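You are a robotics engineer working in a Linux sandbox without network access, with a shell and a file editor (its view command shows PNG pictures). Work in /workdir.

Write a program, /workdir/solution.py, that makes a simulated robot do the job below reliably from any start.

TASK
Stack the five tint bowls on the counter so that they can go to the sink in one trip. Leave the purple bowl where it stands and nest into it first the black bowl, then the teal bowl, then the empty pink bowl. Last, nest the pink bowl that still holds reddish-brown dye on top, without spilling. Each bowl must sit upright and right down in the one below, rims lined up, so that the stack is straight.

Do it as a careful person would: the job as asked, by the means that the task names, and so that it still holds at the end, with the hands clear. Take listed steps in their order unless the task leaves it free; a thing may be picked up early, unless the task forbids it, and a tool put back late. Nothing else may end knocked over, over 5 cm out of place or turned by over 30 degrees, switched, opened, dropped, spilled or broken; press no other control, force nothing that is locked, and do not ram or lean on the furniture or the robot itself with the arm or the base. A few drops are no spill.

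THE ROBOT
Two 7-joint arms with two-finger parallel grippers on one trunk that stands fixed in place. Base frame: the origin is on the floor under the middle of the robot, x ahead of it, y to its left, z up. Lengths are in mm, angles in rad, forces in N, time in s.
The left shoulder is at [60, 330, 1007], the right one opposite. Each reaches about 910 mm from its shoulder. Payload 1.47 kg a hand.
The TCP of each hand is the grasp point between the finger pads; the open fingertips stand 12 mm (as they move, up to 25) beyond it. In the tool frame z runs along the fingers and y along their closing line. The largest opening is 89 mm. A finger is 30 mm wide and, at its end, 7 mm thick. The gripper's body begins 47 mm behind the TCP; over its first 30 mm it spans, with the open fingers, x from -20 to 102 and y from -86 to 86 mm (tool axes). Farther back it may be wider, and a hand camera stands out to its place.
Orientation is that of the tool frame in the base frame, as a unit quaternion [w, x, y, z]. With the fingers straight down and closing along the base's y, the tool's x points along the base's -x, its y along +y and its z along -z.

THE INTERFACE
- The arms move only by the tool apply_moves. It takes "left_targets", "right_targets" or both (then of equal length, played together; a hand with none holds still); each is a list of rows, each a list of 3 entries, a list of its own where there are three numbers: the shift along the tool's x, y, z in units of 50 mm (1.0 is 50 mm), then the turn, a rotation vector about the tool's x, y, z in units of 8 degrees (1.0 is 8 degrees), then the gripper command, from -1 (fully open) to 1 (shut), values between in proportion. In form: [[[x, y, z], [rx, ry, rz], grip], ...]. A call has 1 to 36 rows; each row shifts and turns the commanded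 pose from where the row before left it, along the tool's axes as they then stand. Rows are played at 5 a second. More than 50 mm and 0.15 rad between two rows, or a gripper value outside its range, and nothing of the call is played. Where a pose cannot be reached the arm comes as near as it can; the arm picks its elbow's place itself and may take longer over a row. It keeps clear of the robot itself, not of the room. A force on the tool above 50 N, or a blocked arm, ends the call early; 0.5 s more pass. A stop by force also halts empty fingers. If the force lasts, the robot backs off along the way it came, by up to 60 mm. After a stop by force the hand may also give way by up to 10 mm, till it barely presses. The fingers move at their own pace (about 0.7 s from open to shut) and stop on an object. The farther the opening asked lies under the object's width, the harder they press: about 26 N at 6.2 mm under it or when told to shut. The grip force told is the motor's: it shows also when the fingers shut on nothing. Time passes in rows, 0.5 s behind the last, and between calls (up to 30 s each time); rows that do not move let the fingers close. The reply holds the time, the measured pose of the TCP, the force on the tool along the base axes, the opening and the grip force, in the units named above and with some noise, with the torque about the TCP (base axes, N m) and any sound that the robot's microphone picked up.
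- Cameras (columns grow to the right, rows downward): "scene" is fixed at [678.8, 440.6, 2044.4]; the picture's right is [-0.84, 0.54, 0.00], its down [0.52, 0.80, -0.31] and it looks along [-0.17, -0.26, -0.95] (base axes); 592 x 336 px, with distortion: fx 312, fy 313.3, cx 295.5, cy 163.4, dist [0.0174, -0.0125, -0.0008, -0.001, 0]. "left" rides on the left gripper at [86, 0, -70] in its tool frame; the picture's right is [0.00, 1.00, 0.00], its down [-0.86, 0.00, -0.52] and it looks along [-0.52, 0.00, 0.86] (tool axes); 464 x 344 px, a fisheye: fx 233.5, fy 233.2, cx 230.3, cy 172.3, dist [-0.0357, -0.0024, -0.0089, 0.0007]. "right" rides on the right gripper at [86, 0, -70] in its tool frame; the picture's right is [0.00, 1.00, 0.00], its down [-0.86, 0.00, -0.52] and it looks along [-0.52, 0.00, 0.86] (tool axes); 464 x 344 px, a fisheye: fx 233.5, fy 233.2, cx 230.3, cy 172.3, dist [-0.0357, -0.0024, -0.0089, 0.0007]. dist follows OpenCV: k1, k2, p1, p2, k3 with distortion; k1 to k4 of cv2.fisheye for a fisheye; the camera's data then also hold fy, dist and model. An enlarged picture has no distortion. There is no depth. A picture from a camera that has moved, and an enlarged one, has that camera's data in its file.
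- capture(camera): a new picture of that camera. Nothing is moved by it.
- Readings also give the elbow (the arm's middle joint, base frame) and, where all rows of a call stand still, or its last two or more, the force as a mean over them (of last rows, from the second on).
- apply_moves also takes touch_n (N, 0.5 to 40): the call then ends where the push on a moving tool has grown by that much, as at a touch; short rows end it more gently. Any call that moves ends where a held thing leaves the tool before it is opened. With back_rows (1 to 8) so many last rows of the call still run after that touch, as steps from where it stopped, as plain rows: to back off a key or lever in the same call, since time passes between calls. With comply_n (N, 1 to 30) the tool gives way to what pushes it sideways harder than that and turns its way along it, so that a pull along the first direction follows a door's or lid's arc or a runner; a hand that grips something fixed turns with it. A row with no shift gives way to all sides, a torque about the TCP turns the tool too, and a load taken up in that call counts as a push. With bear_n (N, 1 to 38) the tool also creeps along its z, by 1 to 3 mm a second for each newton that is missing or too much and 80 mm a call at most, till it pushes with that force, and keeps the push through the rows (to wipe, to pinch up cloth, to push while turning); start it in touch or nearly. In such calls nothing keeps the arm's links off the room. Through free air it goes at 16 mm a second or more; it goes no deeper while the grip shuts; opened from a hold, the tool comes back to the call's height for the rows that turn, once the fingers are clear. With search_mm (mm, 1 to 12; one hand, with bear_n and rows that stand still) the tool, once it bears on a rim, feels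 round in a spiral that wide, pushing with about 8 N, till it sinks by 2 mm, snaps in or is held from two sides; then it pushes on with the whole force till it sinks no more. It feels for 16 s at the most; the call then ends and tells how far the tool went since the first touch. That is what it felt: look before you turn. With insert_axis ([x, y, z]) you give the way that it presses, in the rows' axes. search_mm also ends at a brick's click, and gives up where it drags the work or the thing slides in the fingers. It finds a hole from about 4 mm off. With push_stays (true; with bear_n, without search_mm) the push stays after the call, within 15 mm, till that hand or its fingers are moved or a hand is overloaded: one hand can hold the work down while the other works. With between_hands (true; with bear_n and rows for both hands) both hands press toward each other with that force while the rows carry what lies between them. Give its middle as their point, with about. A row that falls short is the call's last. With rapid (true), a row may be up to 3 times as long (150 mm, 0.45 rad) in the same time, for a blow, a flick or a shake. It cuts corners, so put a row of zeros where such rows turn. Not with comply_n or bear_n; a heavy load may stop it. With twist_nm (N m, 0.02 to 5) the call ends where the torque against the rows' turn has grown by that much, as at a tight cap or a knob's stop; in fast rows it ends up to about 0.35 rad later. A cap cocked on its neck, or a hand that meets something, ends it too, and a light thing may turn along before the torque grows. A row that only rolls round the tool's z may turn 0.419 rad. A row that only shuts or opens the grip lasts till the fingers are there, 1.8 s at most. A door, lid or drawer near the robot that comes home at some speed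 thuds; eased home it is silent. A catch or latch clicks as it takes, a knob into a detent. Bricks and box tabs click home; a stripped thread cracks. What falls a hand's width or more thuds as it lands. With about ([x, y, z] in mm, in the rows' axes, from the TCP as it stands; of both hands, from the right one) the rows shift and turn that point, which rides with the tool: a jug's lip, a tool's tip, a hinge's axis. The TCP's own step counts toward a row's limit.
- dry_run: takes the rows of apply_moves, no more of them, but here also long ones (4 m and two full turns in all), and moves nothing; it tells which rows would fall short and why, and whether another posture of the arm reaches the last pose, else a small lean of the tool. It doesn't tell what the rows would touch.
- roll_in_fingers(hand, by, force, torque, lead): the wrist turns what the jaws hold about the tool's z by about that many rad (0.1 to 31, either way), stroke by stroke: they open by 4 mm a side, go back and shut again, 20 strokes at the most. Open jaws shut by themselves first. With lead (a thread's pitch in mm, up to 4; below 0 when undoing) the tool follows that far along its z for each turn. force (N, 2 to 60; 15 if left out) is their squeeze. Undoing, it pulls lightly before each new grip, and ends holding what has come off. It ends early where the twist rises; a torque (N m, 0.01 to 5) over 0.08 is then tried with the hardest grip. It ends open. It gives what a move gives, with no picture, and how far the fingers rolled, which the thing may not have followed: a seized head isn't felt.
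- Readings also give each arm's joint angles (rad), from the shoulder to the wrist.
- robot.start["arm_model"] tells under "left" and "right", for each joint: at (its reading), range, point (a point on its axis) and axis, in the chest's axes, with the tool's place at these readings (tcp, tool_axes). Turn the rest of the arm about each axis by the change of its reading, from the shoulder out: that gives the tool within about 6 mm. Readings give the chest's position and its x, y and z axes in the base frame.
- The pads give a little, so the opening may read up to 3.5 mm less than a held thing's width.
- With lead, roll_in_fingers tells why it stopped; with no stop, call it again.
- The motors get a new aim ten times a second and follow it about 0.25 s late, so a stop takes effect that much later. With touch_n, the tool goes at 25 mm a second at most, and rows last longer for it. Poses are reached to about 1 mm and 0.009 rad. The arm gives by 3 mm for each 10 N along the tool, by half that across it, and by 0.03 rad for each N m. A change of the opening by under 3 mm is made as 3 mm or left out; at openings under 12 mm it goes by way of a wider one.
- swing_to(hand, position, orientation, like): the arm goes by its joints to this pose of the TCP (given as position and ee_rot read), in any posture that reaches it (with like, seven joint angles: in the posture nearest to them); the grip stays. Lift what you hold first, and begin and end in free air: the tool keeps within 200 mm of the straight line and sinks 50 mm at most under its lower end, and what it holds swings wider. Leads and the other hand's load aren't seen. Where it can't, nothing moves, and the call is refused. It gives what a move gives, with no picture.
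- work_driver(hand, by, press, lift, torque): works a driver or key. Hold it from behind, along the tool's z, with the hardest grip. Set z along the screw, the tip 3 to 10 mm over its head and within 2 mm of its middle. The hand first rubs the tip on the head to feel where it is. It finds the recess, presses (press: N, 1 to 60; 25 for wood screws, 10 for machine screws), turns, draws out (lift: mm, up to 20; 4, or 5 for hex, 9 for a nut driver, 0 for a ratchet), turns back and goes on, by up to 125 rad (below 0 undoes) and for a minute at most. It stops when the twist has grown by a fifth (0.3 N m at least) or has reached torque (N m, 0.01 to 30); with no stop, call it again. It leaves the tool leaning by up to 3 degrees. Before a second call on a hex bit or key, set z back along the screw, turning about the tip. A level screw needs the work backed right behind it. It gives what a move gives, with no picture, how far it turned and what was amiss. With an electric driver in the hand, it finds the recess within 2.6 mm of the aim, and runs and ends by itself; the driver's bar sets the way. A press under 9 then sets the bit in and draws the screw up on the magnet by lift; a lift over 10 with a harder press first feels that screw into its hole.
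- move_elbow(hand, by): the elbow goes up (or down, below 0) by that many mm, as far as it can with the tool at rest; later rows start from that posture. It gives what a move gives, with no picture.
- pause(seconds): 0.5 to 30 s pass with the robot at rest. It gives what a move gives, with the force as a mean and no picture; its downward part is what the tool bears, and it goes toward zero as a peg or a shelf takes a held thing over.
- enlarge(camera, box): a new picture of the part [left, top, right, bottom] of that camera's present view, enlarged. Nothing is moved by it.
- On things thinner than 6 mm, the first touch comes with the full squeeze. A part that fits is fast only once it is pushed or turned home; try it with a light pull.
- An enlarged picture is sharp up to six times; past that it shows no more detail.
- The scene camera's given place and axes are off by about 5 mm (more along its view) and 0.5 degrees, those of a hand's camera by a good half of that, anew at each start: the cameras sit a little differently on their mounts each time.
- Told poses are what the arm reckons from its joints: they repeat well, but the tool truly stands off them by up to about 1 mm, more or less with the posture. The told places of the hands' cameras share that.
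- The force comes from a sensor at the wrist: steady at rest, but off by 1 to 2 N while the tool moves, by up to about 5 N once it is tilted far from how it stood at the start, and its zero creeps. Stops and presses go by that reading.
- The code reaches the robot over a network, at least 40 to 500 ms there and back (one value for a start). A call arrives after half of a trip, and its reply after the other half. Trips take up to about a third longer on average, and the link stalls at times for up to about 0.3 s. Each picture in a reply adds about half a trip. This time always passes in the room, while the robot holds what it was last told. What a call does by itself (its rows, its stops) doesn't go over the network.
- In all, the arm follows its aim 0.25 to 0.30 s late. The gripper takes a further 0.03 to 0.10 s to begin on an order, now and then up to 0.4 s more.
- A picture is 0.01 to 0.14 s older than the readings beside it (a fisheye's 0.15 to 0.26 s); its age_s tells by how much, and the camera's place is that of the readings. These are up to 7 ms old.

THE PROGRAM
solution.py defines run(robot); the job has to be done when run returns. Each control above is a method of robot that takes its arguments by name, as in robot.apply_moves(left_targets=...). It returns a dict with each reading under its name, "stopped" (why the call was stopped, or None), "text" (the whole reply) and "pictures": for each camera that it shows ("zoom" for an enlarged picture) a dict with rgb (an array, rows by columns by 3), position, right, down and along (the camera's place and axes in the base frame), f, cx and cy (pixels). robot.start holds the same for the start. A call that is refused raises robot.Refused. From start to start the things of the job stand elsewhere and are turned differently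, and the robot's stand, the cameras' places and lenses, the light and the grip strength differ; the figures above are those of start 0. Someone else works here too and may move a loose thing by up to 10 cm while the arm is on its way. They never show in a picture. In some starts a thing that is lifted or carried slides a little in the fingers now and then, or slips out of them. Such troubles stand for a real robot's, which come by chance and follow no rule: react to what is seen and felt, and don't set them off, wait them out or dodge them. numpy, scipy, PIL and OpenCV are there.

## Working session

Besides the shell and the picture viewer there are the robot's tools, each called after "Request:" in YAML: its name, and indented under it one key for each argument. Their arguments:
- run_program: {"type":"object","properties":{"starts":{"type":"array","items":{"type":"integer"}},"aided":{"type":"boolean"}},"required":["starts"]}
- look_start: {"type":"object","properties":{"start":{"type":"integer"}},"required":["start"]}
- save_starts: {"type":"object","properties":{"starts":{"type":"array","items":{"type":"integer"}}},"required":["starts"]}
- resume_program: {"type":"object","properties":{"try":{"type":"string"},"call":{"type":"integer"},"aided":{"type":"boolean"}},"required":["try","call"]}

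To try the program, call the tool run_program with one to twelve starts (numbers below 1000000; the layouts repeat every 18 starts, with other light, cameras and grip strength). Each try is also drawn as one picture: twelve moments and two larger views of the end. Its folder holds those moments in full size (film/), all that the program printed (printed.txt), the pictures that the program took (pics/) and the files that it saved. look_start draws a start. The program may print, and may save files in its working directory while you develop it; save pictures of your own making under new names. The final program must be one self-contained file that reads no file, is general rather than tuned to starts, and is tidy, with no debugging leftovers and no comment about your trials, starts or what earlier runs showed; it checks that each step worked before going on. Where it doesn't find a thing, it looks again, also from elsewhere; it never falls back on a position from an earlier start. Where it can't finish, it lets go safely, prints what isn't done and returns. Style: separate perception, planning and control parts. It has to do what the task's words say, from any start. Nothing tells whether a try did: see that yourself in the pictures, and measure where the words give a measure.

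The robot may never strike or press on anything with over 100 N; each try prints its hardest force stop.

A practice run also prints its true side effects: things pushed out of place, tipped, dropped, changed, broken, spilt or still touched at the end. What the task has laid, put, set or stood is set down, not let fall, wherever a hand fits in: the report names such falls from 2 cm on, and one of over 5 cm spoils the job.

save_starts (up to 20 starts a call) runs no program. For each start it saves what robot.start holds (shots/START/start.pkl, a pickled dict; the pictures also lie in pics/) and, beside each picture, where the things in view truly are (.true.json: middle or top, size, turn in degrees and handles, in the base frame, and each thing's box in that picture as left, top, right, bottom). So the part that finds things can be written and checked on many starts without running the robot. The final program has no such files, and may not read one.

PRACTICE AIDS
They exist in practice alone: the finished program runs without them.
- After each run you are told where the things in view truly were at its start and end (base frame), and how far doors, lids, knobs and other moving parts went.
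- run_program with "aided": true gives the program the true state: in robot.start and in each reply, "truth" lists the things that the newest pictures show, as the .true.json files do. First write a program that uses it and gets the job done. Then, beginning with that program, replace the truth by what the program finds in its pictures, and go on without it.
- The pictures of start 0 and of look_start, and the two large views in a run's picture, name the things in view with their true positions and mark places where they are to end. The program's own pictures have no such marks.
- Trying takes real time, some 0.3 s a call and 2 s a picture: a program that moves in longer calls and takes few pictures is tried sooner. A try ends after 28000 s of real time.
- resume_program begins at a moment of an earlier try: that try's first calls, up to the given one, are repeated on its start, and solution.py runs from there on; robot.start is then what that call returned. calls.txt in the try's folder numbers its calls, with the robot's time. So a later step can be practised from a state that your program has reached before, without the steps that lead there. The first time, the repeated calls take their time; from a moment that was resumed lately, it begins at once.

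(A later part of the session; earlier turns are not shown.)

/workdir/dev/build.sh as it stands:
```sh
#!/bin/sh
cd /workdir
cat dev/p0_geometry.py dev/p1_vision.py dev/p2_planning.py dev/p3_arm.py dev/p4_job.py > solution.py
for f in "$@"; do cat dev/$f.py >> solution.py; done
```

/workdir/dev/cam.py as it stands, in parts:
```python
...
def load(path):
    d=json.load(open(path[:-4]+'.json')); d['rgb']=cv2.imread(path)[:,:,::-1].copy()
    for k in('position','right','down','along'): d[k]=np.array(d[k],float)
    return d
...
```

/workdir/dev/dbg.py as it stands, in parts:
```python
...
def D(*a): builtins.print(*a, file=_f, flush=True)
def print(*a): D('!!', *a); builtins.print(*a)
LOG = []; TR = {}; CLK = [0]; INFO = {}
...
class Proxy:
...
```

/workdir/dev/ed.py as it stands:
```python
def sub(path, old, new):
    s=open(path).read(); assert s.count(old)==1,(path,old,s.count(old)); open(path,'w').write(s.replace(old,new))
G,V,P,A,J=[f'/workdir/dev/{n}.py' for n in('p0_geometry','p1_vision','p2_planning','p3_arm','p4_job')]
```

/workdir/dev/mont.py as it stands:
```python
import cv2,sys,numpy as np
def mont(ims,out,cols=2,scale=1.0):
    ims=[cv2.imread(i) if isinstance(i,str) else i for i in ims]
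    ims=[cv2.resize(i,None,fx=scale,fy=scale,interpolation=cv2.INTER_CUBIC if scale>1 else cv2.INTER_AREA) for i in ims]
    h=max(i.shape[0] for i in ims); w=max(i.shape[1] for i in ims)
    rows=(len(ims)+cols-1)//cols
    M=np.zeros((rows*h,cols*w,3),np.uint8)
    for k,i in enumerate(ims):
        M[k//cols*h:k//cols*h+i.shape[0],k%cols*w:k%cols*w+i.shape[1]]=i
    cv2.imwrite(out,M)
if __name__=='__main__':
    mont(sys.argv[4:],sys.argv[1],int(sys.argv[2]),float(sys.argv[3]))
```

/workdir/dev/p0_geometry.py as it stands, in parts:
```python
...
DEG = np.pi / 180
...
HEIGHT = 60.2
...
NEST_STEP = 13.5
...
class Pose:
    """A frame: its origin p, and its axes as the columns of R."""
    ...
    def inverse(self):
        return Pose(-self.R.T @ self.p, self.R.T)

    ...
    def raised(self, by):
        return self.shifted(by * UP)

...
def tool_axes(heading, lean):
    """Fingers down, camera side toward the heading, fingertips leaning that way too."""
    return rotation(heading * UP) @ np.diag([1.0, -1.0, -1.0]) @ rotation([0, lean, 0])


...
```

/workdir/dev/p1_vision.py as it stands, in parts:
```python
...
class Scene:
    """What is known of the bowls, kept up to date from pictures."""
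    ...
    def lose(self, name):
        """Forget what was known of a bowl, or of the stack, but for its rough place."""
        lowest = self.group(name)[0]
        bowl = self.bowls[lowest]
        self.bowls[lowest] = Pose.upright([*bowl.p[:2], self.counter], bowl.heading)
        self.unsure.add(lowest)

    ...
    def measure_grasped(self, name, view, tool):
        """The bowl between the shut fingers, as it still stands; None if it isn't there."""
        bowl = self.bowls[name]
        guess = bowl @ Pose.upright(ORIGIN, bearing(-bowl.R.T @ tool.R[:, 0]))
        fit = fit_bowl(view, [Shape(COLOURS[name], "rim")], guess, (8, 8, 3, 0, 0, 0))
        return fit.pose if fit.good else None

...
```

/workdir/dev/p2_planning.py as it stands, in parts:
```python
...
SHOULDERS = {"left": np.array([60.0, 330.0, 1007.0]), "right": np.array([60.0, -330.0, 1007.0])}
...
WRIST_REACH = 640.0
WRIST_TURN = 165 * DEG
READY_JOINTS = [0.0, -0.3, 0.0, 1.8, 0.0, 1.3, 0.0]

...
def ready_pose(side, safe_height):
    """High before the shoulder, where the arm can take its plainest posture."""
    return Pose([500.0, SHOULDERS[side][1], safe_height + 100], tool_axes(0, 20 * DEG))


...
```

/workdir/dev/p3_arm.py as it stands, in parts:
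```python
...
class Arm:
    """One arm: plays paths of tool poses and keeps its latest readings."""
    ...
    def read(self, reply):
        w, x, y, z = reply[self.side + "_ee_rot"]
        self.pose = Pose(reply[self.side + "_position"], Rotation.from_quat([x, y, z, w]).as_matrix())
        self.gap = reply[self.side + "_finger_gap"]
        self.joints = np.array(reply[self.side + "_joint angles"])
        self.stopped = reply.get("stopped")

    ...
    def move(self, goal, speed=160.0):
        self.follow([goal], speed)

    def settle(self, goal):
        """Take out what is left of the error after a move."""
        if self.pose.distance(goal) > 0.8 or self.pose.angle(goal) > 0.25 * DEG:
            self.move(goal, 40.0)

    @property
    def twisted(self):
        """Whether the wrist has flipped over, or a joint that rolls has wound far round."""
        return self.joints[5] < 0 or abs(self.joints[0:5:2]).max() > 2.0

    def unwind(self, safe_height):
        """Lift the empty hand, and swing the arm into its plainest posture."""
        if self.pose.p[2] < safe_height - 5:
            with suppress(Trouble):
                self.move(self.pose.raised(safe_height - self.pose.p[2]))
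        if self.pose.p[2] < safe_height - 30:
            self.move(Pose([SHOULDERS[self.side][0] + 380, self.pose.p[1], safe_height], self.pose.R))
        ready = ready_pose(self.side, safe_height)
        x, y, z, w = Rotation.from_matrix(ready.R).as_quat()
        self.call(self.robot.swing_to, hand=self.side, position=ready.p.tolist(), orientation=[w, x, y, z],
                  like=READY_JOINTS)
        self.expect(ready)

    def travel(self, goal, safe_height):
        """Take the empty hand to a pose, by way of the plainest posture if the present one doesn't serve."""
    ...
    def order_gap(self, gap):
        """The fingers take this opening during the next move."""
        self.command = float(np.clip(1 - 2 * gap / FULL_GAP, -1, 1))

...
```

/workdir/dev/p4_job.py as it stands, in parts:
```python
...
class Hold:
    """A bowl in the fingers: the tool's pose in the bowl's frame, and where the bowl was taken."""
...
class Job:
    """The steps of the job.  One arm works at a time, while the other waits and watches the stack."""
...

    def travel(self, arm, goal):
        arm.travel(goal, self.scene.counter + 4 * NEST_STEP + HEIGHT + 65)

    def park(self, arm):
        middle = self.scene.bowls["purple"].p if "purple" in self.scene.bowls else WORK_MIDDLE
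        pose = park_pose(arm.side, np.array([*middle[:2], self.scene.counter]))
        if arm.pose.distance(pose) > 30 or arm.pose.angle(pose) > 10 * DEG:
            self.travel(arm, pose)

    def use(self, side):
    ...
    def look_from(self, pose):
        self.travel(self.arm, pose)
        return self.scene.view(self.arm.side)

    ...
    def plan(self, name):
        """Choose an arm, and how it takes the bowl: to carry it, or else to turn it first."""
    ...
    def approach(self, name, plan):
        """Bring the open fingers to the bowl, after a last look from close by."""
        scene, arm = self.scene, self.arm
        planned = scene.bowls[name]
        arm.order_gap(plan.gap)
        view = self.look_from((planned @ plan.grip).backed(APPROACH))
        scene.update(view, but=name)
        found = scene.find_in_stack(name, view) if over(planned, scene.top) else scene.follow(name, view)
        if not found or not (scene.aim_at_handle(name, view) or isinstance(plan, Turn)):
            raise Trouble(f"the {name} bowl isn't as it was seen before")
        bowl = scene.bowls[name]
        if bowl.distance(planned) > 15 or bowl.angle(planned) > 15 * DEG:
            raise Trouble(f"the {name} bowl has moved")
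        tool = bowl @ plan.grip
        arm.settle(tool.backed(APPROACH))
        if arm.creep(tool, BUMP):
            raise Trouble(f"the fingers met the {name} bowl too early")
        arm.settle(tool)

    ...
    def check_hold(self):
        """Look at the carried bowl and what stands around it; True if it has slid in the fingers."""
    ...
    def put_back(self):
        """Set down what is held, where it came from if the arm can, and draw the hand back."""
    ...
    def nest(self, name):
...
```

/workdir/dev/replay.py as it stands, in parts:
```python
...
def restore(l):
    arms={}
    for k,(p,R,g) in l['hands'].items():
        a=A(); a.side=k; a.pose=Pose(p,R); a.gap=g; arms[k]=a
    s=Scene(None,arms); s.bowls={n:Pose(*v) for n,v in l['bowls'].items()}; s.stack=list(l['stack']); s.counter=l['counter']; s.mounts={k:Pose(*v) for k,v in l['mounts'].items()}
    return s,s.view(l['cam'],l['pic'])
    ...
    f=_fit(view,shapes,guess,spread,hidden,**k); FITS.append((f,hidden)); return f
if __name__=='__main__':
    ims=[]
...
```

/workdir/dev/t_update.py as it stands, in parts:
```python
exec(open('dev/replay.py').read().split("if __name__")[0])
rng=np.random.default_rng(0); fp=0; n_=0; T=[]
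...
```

```bash
cd /workdir; python3 - <<'E'
import sys; sys.path.insert(0,'/workdir/dev')
from ed import *
sub(A,'''        if self.pose.p[2] < safe_height - 5:
            with suppress(Trouble):
                self.move(self.pose.raised(safe_height - self.pose.p[2]))
        if self.pose.p[2] < safe_height - 30:
            self.move(Pose([SHOULDERS[self.side][0] + 380, self.pose.p[1], safe_height], self.pose.R))
        ready = ready_pose(self.side, safe_height)
''','''        ready = ready_pose(self.side, safe_height)
        if self.pose.p[2] < ready.p[2] - 20:
            with suppress(Trouble):
                self.move(self.pose.raised(ready.p[2] - self.pose.p[2]), 220.0)
        if self.pose.p[2] < safe_height - 30:
            self.move(Pose([ready.p[0], self.pose.p[1], safe_height], self.pose.R))
''')
sub(P,'''[500.0, SHOULDERS[side][1], safe_height + 100], tool_axes(0, 20 * DEG)''','''[580.0, SHOULDERS[side][1], safe_height + 60], tool_axes(0, 0)''')
sub(P,'''READY_JOINTS = [0.0, -0.3, 0.0, 1.8, 0.0, 1.3, 0.0]''','''READY_JOINTS = [0.0, 0.2, 0.0, 1.4, 0.0, 1.5, 0.0]''')
sub(P,'''WRIST_TURN = 165 * DEG''','''WRIST_TURN = 158 * DEG''')
sub(J,'''    def travel(self, arm, goal):
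        arm.travel(goal, self.scene.counter + 4 * NEST_STEP + HEIGHT + 65)

''','''    @property
    def safe_height(self):
        """Where an empty hand passes over the whole stack."""
        return self.scene.counter + 4 * NEST_STEP + HEIGHT + 65

''')
sub(J,'''            self.travel(arm, pose)
''','''            arm.travel(pose, self.safe_height)
''')
sub(J,'''        self.travel(self.arm, pose)
''','''        self.arm.travel(pose, self.safe_height)
''')
sub(J,'''        arm.order_gap(plan.gap)
''','''        arm.unwind(self.safe_height)
        arm.order_gap(plan.gap)
''')
E
dev/build.sh; python3 dev/t_plan.py 2>&1 | head -18 | cut -c1-200; cat dev/p4_job.py | sed -n 1,60p
```

```text
0 black 0: turn150 pick45>144(247) | teal 14: turn-150 pick45>252(91) | pink 82: turn120 pick45>108(113) | dye 92: pick45>216(111) [193, 205] 0.3
1 black -86: turn-100 pick45>144(226) | teal -136: pick45>252(102) | pink -44: turn-120 pick45>108(108) | dye -88: pick25>216(29) [169, 174] 0.2
2 black 0: turn150 pick45>144(198) | teal -10: turn-140 pick45>252(74) | pink 139: pick45>108(80) | dye -107: pick45>216(62) [157, 141] 0.2
3 black 99: pick45>128(117) | teal -23: turn-150 pick45>236(164) | pink -72: pick45>128(69) | dye -34: turn-150 pick45>236(152) [160, 205] 0.3
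4 black -2: turn150 pick45>144(161) | teal 0: turn-130 pick45>216(125) | pink -46: turn-120 pick45>144(151) | dye 166: pick45>216(115) [160, 109] 0.3
5 black 36: turn140 pick45>108(79) | teal 165: pick45>252(70) | pink 77: turn120 pick45>144(170) | dye -25: turn-150 pick45>216(152) [196, 112] 0.2
6 black -94: turn-90 pick45>146(139) | teal -175: pick45>218(91) | pink 99: turn90 pick45>146(130) | dye -163: pick45>218(81) [77, 63] 0.1
7 black 0: turn150 pick45>108(95) | teal 0: turn-150 pick45>252(90) | pink 174: pick45>144(180) | dye -161: pick45>216(174) [156, 158] 0.2
8 black 0: turn130 pick45>144(150) | teal 70: turn130 pick45>216(97) | pink -45: turn-120 pick45>144(140) | dye -156: pick45>216(87) [112, 134] 0.2
9 black -1: turn150 pick45>108(76) | teal -74: turn-90 pick45>252(73) | pink -70: turn-100 pick45>144(163) | dye 85: turn80 pick45>216(160) [141, 129] 0.3
10 black 77: pick34>144(34) | teal -111: pick45>252(111) | pink 0: turn-140 pick45>108(117) | dye 95: pick45>216(134) [195, 153] 0.1
11 black 0: turn150 pick45>108(107) | teal 104: pick45>252(25) | pink 90: turn90 pick45>144(191) | dye -42: turn-150 pick45>216(185) [166, 147] 0.2
12 black 6: turn130 pick45>144(198) | teal -73: turn-90 pick45>216(133) | pink 125: pick45>108(70) | dye -36: turn-140 pick45>252(45) [118, 84] 0.3
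13 black 0: turn150 pick45>144(203) | teal -3: turn-150 pick45>216(114) | pink 45: turn140 pick45>108(67) | dye -148: pick45>252(35) [155, 169] 0.2
14 black -11: turn150 pick45>126(145) | teal -167: pick45>234(119) | pink -81: pick45>126(86) | dye -162: pick45>234(109) [178, 95] 0.1
15 black 19: turn150 pick45>137(285) | teal 0: turn-150 pick45>245(209) | pink 66: turn130 pick45>101(157) | dye -90: pick45>245(73) [205, 205] 0.2
16 black 164: pick45>108(178) | teal -1: turn-150 pick45>252(172) | pink -101: pick45>144(178) | dye -118: pick45>216(160) [186, 205] 0.1
17 black 16: turn150 pick45>127(177) | teal 10: turn-150 pick45>235(165) | pink 101: pick45>127(52) | dye -180: pick45>235(153) [176, 173] 0.2


ATTEMPTS = 12
MAX_LEGS = 20
HOVER = 10.0
TOUCH = 3.0
BUMP = 6.0


@dataclass
class Hold:
    """A bowl in the fingers: the tool's pose in the bowl's frame, and where the bowl was taken."""
    name: str
    grip: Pose
    origin: Pose
    hanging: bool = False


class Job:
    """The steps of the job.  One arm works at a time, while the other waits and watches the stack."""

    def __init__(self, robot):
        self.arms = {side: Arm(robot, side) for side in SHOULDERS}
        self.scene = Scene(robot, self.arms)
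        self.first_view = self.scene.view("scene", robot.start["pictures"]["scene"])
        self.arm, self.idle = self.arms.values()
        self.hold = None

    # ------------------------------------------------------------------ looking

    @property
    def safe_height(self):
        """Where an empty hand passes over the whole stack."""
        return self.scene.counter + 4 * NEST_STEP + HEIGHT + 65

    def park(self, arm):
        middle = self.scene.bowls["purple"].p if "purple" in self.scene.bowls else WORK_MIDDLE
        pose = park_pose(arm.side, np.array([*middle[:2], self.scene.counter]))
        if arm.pose.distance(pose) > 30 or arm.pose.angle(pose) > 10 * DEG:
            arm.travel(pose, self.safe_height)

    def use(self, side):
        self.arm = self.arms[side]
        self.idle = next(arm for arm in self.arms.values() if arm is not self.arm)
        self.park(self.idle)

    def look_from(self, pose):
        self.arm.travel(pose, self.safe_height)
        return self.scene.view(self.arm.side)

    def look_around(self, place=None):
        """Views of a place from close by, then of the whole counter from every camera."""
        if place is not None:
            for roll in (0, 50 * DEG):
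                yield self.look_from(view_pose(self.arm.side, place + HEIGHT * UP, 38 * DEG, roll, 230))
        for side in self.arms:
            self.use(side)
            self.park(self.arm)
            yield self.scene.view("scene")
            for pose in lookouts(side, self.scene.counter):
```

```bash
cd /workdir; python3 - <<'E'
exec(open('dev/replay.py').read().split("if __name__")[0])
L=pickle.load(open('runs/008_start12/log.pkl','rb')); l=L[65]; l0=L[64]
tool=Pose(*l0['hands']['right'][:2]); 
s,v=restore(L[63]); org=s.bowls['teal']; b=s.measure_grasped('teal',v,s.arms['right'].pose); grip=b.inverse()@s.arms['right'].pose
T=lambda v:(np.array(v[0]).tolist(),np.array(v[1]).tolist())
state=dict(bowls={n:T(v) for n,v in l['bowls'].items()},stack=l['stack'],counter=l['counter'],mounts={k:T(v) for k,v in l['mounts'].items()},grip=T((grip.p,grip.R)),origin=T((org.p,org.R)))
open('dev/diag1.py','w').write('\nSTATE='+repr(state).replace('np.float64','')+'''
def _run(robot):
    job=Job.__new__(Job); job.arms={side:Arm(robot,side) for side in SHOULDERS}; job.scene=s=Scene(robot,job.arms)
    s.bowls={n:Pose(*v) for n,v in STATE['bowls'].items()}; s.stack=STATE['stack']; s.counter=STATE['counter']; s.mounts={k:Pose(*v) for k,v in STATE['mounts'].items()}
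    job.arm,job.idle=job.arms['right'],job.arms['left']; job.arm.command=1.0
    job.hold=Hold('teal',Pose(*STATE['grip']),Pose(*STATE['origin']))
    try: job.check_hold()
    except Trouble as t: print(t)
    job.put_back(); s.lose('teal')
    job.nest('teal')
def run(robot):
    try: _run(Proxy(robot))
    except Exception: D(traceback.format_exc()); raise
    finally: D('end', CLK[0]); pickle.dump(LOG, open('log.pkl', 'wb'))
''')
E
dev/build.sh dbg diag1
```

```text
(no output)
```

Request:
resume_program:
  try: "008_start12"
  call: 173
  aided: true

```text
start 12: the program ran to its end; ended at 387 s after 49 calls; force stops 0; side effects: purple tint bowl was pushed out of place; picture: runs/014_start12/film.png
truly, at the start (base frame, mm): black tint bowl middle [742.0, 264.0, 936.0], turned 6.0 degrees; purple tint bowl top [740.0, 92.0, 909.0], turned 0.0 degrees; teal tint bowl middle [727.0, -97.0, 936.0], turned -73.0 degrees; black bowl top [724.0, 262.0, 909.0], turned 6.0 degrees; pink tint bowl middle [656.0, 527.0, 936.0], turned 125.0 degrees; teal bowl top [721.0, -79.0, 909.0], turned -73.0 degrees; pink tint bowl middle [683.0, -315.0, 936.0], turned -36.0 degrees; pink tint bowl top [667.0, 512.0, 909.0], turned 125.0 degrees
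truly, at the end (base frame, mm): black tint bowl middle [769.0, 148.0, 950.0], turned 168.0 degrees; purple tint bowl top [787.0, 145.0, 909.0], turned -12.0 degrees; teal tint bowl middle [778.0, 128.0, 964.0], turned -121.0 degrees; black bowl top [787.0, 145.0, 923.0], turned 168.0 degrees; pink tint bowl middle [656.0, 527.0, 936.0], turned 125.0 degrees; teal bowl top [787.0, 145.0, 937.0], turned -121.0 degrees; pink tint bowl middle [683.0, -315.0, 936.0], turned -36.0 degrees; pink tint bowl top [667.0, 512.0, 909.0], turned 125.0 degrees; purple tint bowl middle [805.0, 141.0, 936.0], turned -12.0 degrees; pink tail comb middle [860.0, 27.0, 907.0], turned -95.0 degrees; color scale tare button middle [974.0, -55.0, 924.0], slid to -0.0 (shut 0.0, open 2.0); first purple clip jaw middle [880.0, 271.0, 917.0], turned to -0.0 degrees (shut 0.0, open 28.0); purple sectioning clip middle [880.0, 270.0, 910.0], turned -80.0 degrees; color mixer start button middle [985.0, 180.0, 925.0], slid to -0.0 (shut 0.0, open 3.0); foil drawer middle [738.0, -163.0, 770.0], slid to 0.0 (shut 0.0, open 352.0); tint drawer middle [738.0, 262.0, 770.0], slid to 0.0 (shut 0.0, open 352.0)
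truly, parts that move: foil drawer slides from 0 (shut) to 352 (open) mm: 0 at the start, 0 to 0 on the way, 0 at the end; second purple clip jaw turns from 0 (shut) to 28 (open) degrees: -0 at the start, -0 to -0 on the way, -0 at the end; first purple clip jaw turns from 0 (shut) to 28 (open) degrees: -0 at the start, -0 to -0 on the way, -0 at the end; tint drawer slides from 0 (shut) to 352 (open) mm: 0 at the start, 0 to 0 on the way, 0 at the end; color mixer start button slides from 0 (shut) to 3 (open) mm: -0 at the start, -0 to -0 on the way, -0 at the end; color scale tare button slides from 0 (shut) to 2 (open) mm: -0 at the start, -0 to -0 on the way, -0 at the end
the teal bowl has swung down in the fingers
```

```bash
cd /workdir; grep -v "^      pic" runs/014_start12/dbg.txt | cut -c1-160 | head -50
```

```text
!! the teal bowl has swung down in the fingers
      q right [-0.1  0.6  0.7  1.3 -0.5  0.6  0.3] 318.8
      q right [-0.3  0.2  0.5  2.2 -0.7 -0.   0.5] 325.0
      q right [-0.3  0.2  0.6  2.2 -0.6 -0.   0.5] 326.0
      stop: stopped in row 2 (right hand): the force on the tool changed [ 625.4 -114.4  970. ] [ 0.2 -0.2 -0.9] 24.0
      q right [-0.3  0.2  0.6  2.2 -0.6 -0.   0.5] 327.4
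      q right [-0.7 -0.1  1.1  2.3  0.5  0.1 -0.4] 329.5
      stack seen scene purple err [-0.1 -1.  -0.5] -0.5 tilt 0.0/?
      MOVED? purple scene [41.7 49.9  0. ] 10 purple err [-0.1 -1.  -0.5] -0.5 tilt 0.0/?
      q left [ 1.9  0.3 -2.7  2.2  1.4  1.5 -1.9] 331.1
      SWING left [ 0.   0.2 -0.   1.3 -0.   1.7  0. ] 335.0
      q left [ 0.3 -0.4 -1.   2.3  1.   1.  -1.9] 340.2
      q right [-1.5 -0.1  1.8  2.   0.2  0.5 -0.2] 342.4
      stack seen right purple err [-0.1 -1.  -0.5] -0.5 tilt 0.0/?
== teal right Pick 0 45
      q right [-1.4 -0.1  1.7  1.8  0.1  0.7 -0.1] 344.3
      SWING right [-0.   0.2  0.   1.3 -0.   1.7  0. ] 347.0
      q right [ 0.2 -0.   0.2  2.4  0.2  0.  -0.2] 351.4
      q right [ 0.2 -0.   0.2  2.4  0.2  0.  -0.2] 352.9
      q right [ 0.3  0.1  0.1  2.3  0.1 -0.1 -0.1] 355.8
      q right [ 0.3  0.1  0.1  2.3  0.1 -0.1 -0.1] 357.0
   approach teal err [-0.2  0.9 -0.5] 0.1 tilt 0.0/0
      q right [ 0.2  0.1  0.1  2.3  0.1 -0.  -0.1] 358.7
   gap 24.0
      q right [ 0.2  0.1  0.1  2.2  0.1  0.  -0.1] 360.4
   hold  teal err [-0.   0.6 -0.9] 0.3 tilt 0.3/0 lean 44.8 z 7.1
      stack seen scene purple err [-0.1 -1.  -0.5] -0.5 tilt 0.0/?
      q right [ 0.   0.3  0.4  2.   0.3  0.1 -0.5] 362.9
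   hold  teal err [-0.   0.9 -0.4] 0.4 tilt 0.3/0 lean 44.8 z 9.6
      stack seen scene purple err [-0.1 -1.  -0.5] -0.5 tilt 0.0/?
      q right [ 0.   0.3  0.5  1.8  0.3  0.3 -0.5] 365.4
      stack seen right purple err [-0.1 -1.  -0.5] -0.5 tilt 0.0/?
   hold SLID teal err [-0.6  0.6  1.7] 0.3 tilt 1.5/0 lean 46.6 z 71.7
      q right [ 0.   0.4  0.5  1.7  0.3  0.4 -0.6] 367.5
   hold  teal err [-0.1  1.7  2.5] -0.2 tilt 0.1/2 lean 46.6 z 88.5
      q right [ 0.   0.5  0.5  1.5  0.3  0.5 -0.7] 369.4
   hold  teal err [0.  1.6 2.3] 0.1 tilt 0.1/2 lean 46.6 z 88.3
      q right [ 0.1  0.7  0.5  1.2  0.2  0.6 -0.8] 371.4
   hold  teal err [-0.5  1.4  2.6] 0.5 tilt 0.1/2 lean 46.6 z 88.6
   over black err [-0.2 -1.2 -1. ] -0.5 tilt 0.0/1 rel 72
      q right [ 0.1  0.7  0.6  1.3  0.2  0.5 -0.8] 375.7
   hold SLID teal err [0.5 1.2 0.2] 0.5 tilt 1.9/2 lean 45.0 z 21.2
      q right [ 0.1  0.7  0.6  1.3  0.2  0.5 -0.8] 377.1
      q right [ 0.1  0.8  0.5  1.3  0.2  0.6 -0.8] 378.4
      q right [ 0.1  0.7  0.5  1.3  0.2  0.5 -0.8] 379.4
   hold  teal err [0.  0.2 0. ] 0.3 tilt 0.2/0 lean 45.0 z 24.0
      q right [ 0.1  0.7  0.5  1.3  0.2  0.6 -0.8] 380.8
      q right [ 0.1  0.8  0.5  1.3  0.2  0.5 -0.8] 383.4
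      stop: stopped in row 10 (right hand): the force on the tool change [737.1  59.1 992.8] [ 0.2 -0.2  1.5] 24.0
   hold  teal err [-0.7  0.3  0.6] 0.5 tilt 0.2/1 lean 45.0 z 14.6
```

View /workdir/runs/014_start12/film.png

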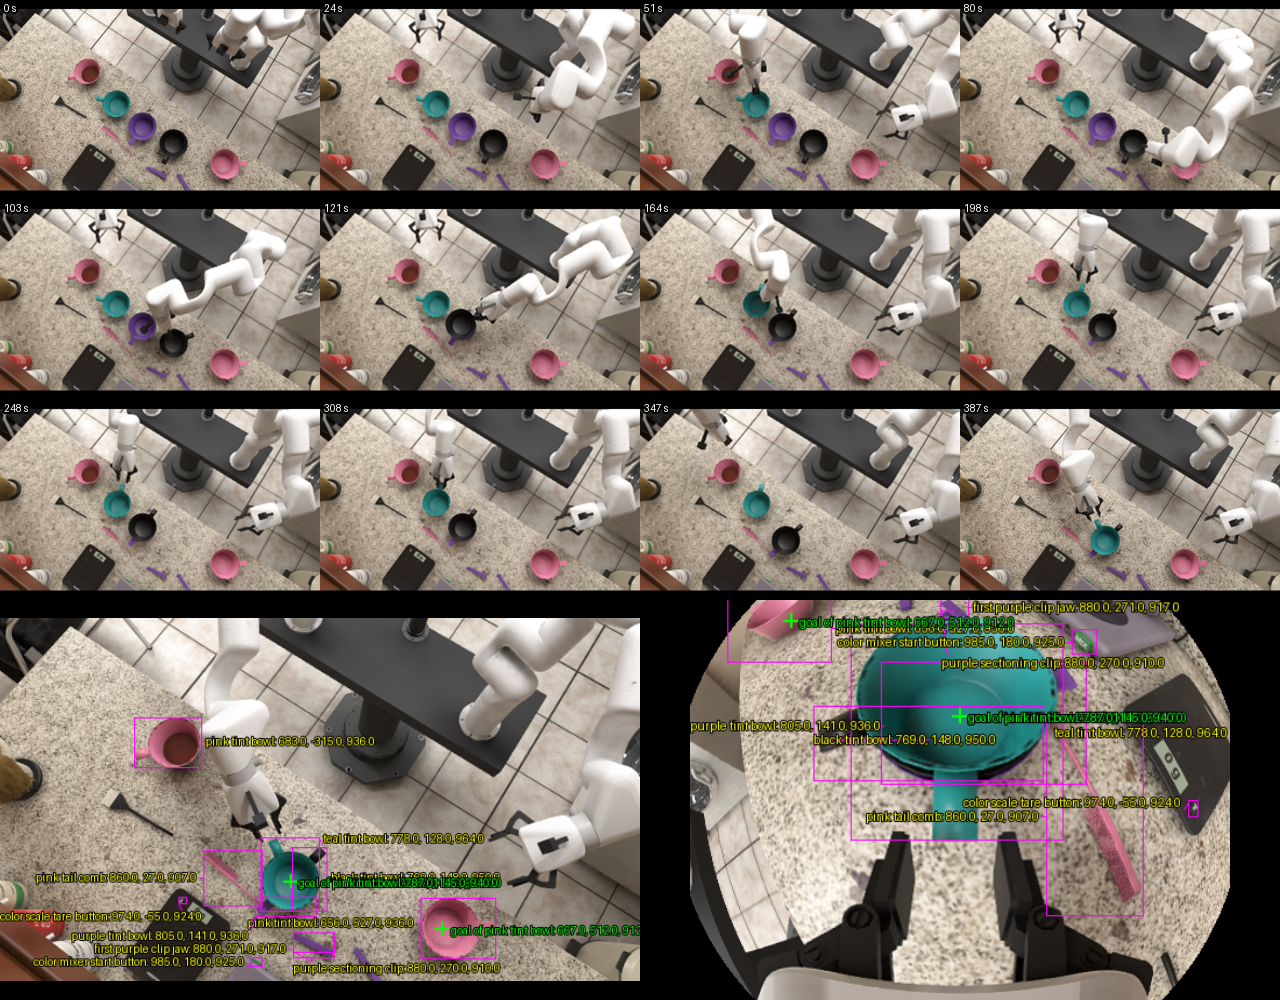

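```bash
cd /workdir; python3 - <<'E'
import pickle
L=pickle.load(open('runs/008_start12/log.pkl','rb'))
for i in (64,65,66): print(i,L[i]['true']['purple'])
E
dev/build.sh dbg
```

```text
64 (array([744.,  97., 905.]), np.float64(-0.03490658503988659))
65 (array([776., 139., 905.]), np.float64(-0.29670597283903605))
66 (array([776., 139., 905.]), np.float64(-0.29670597283903605))
```

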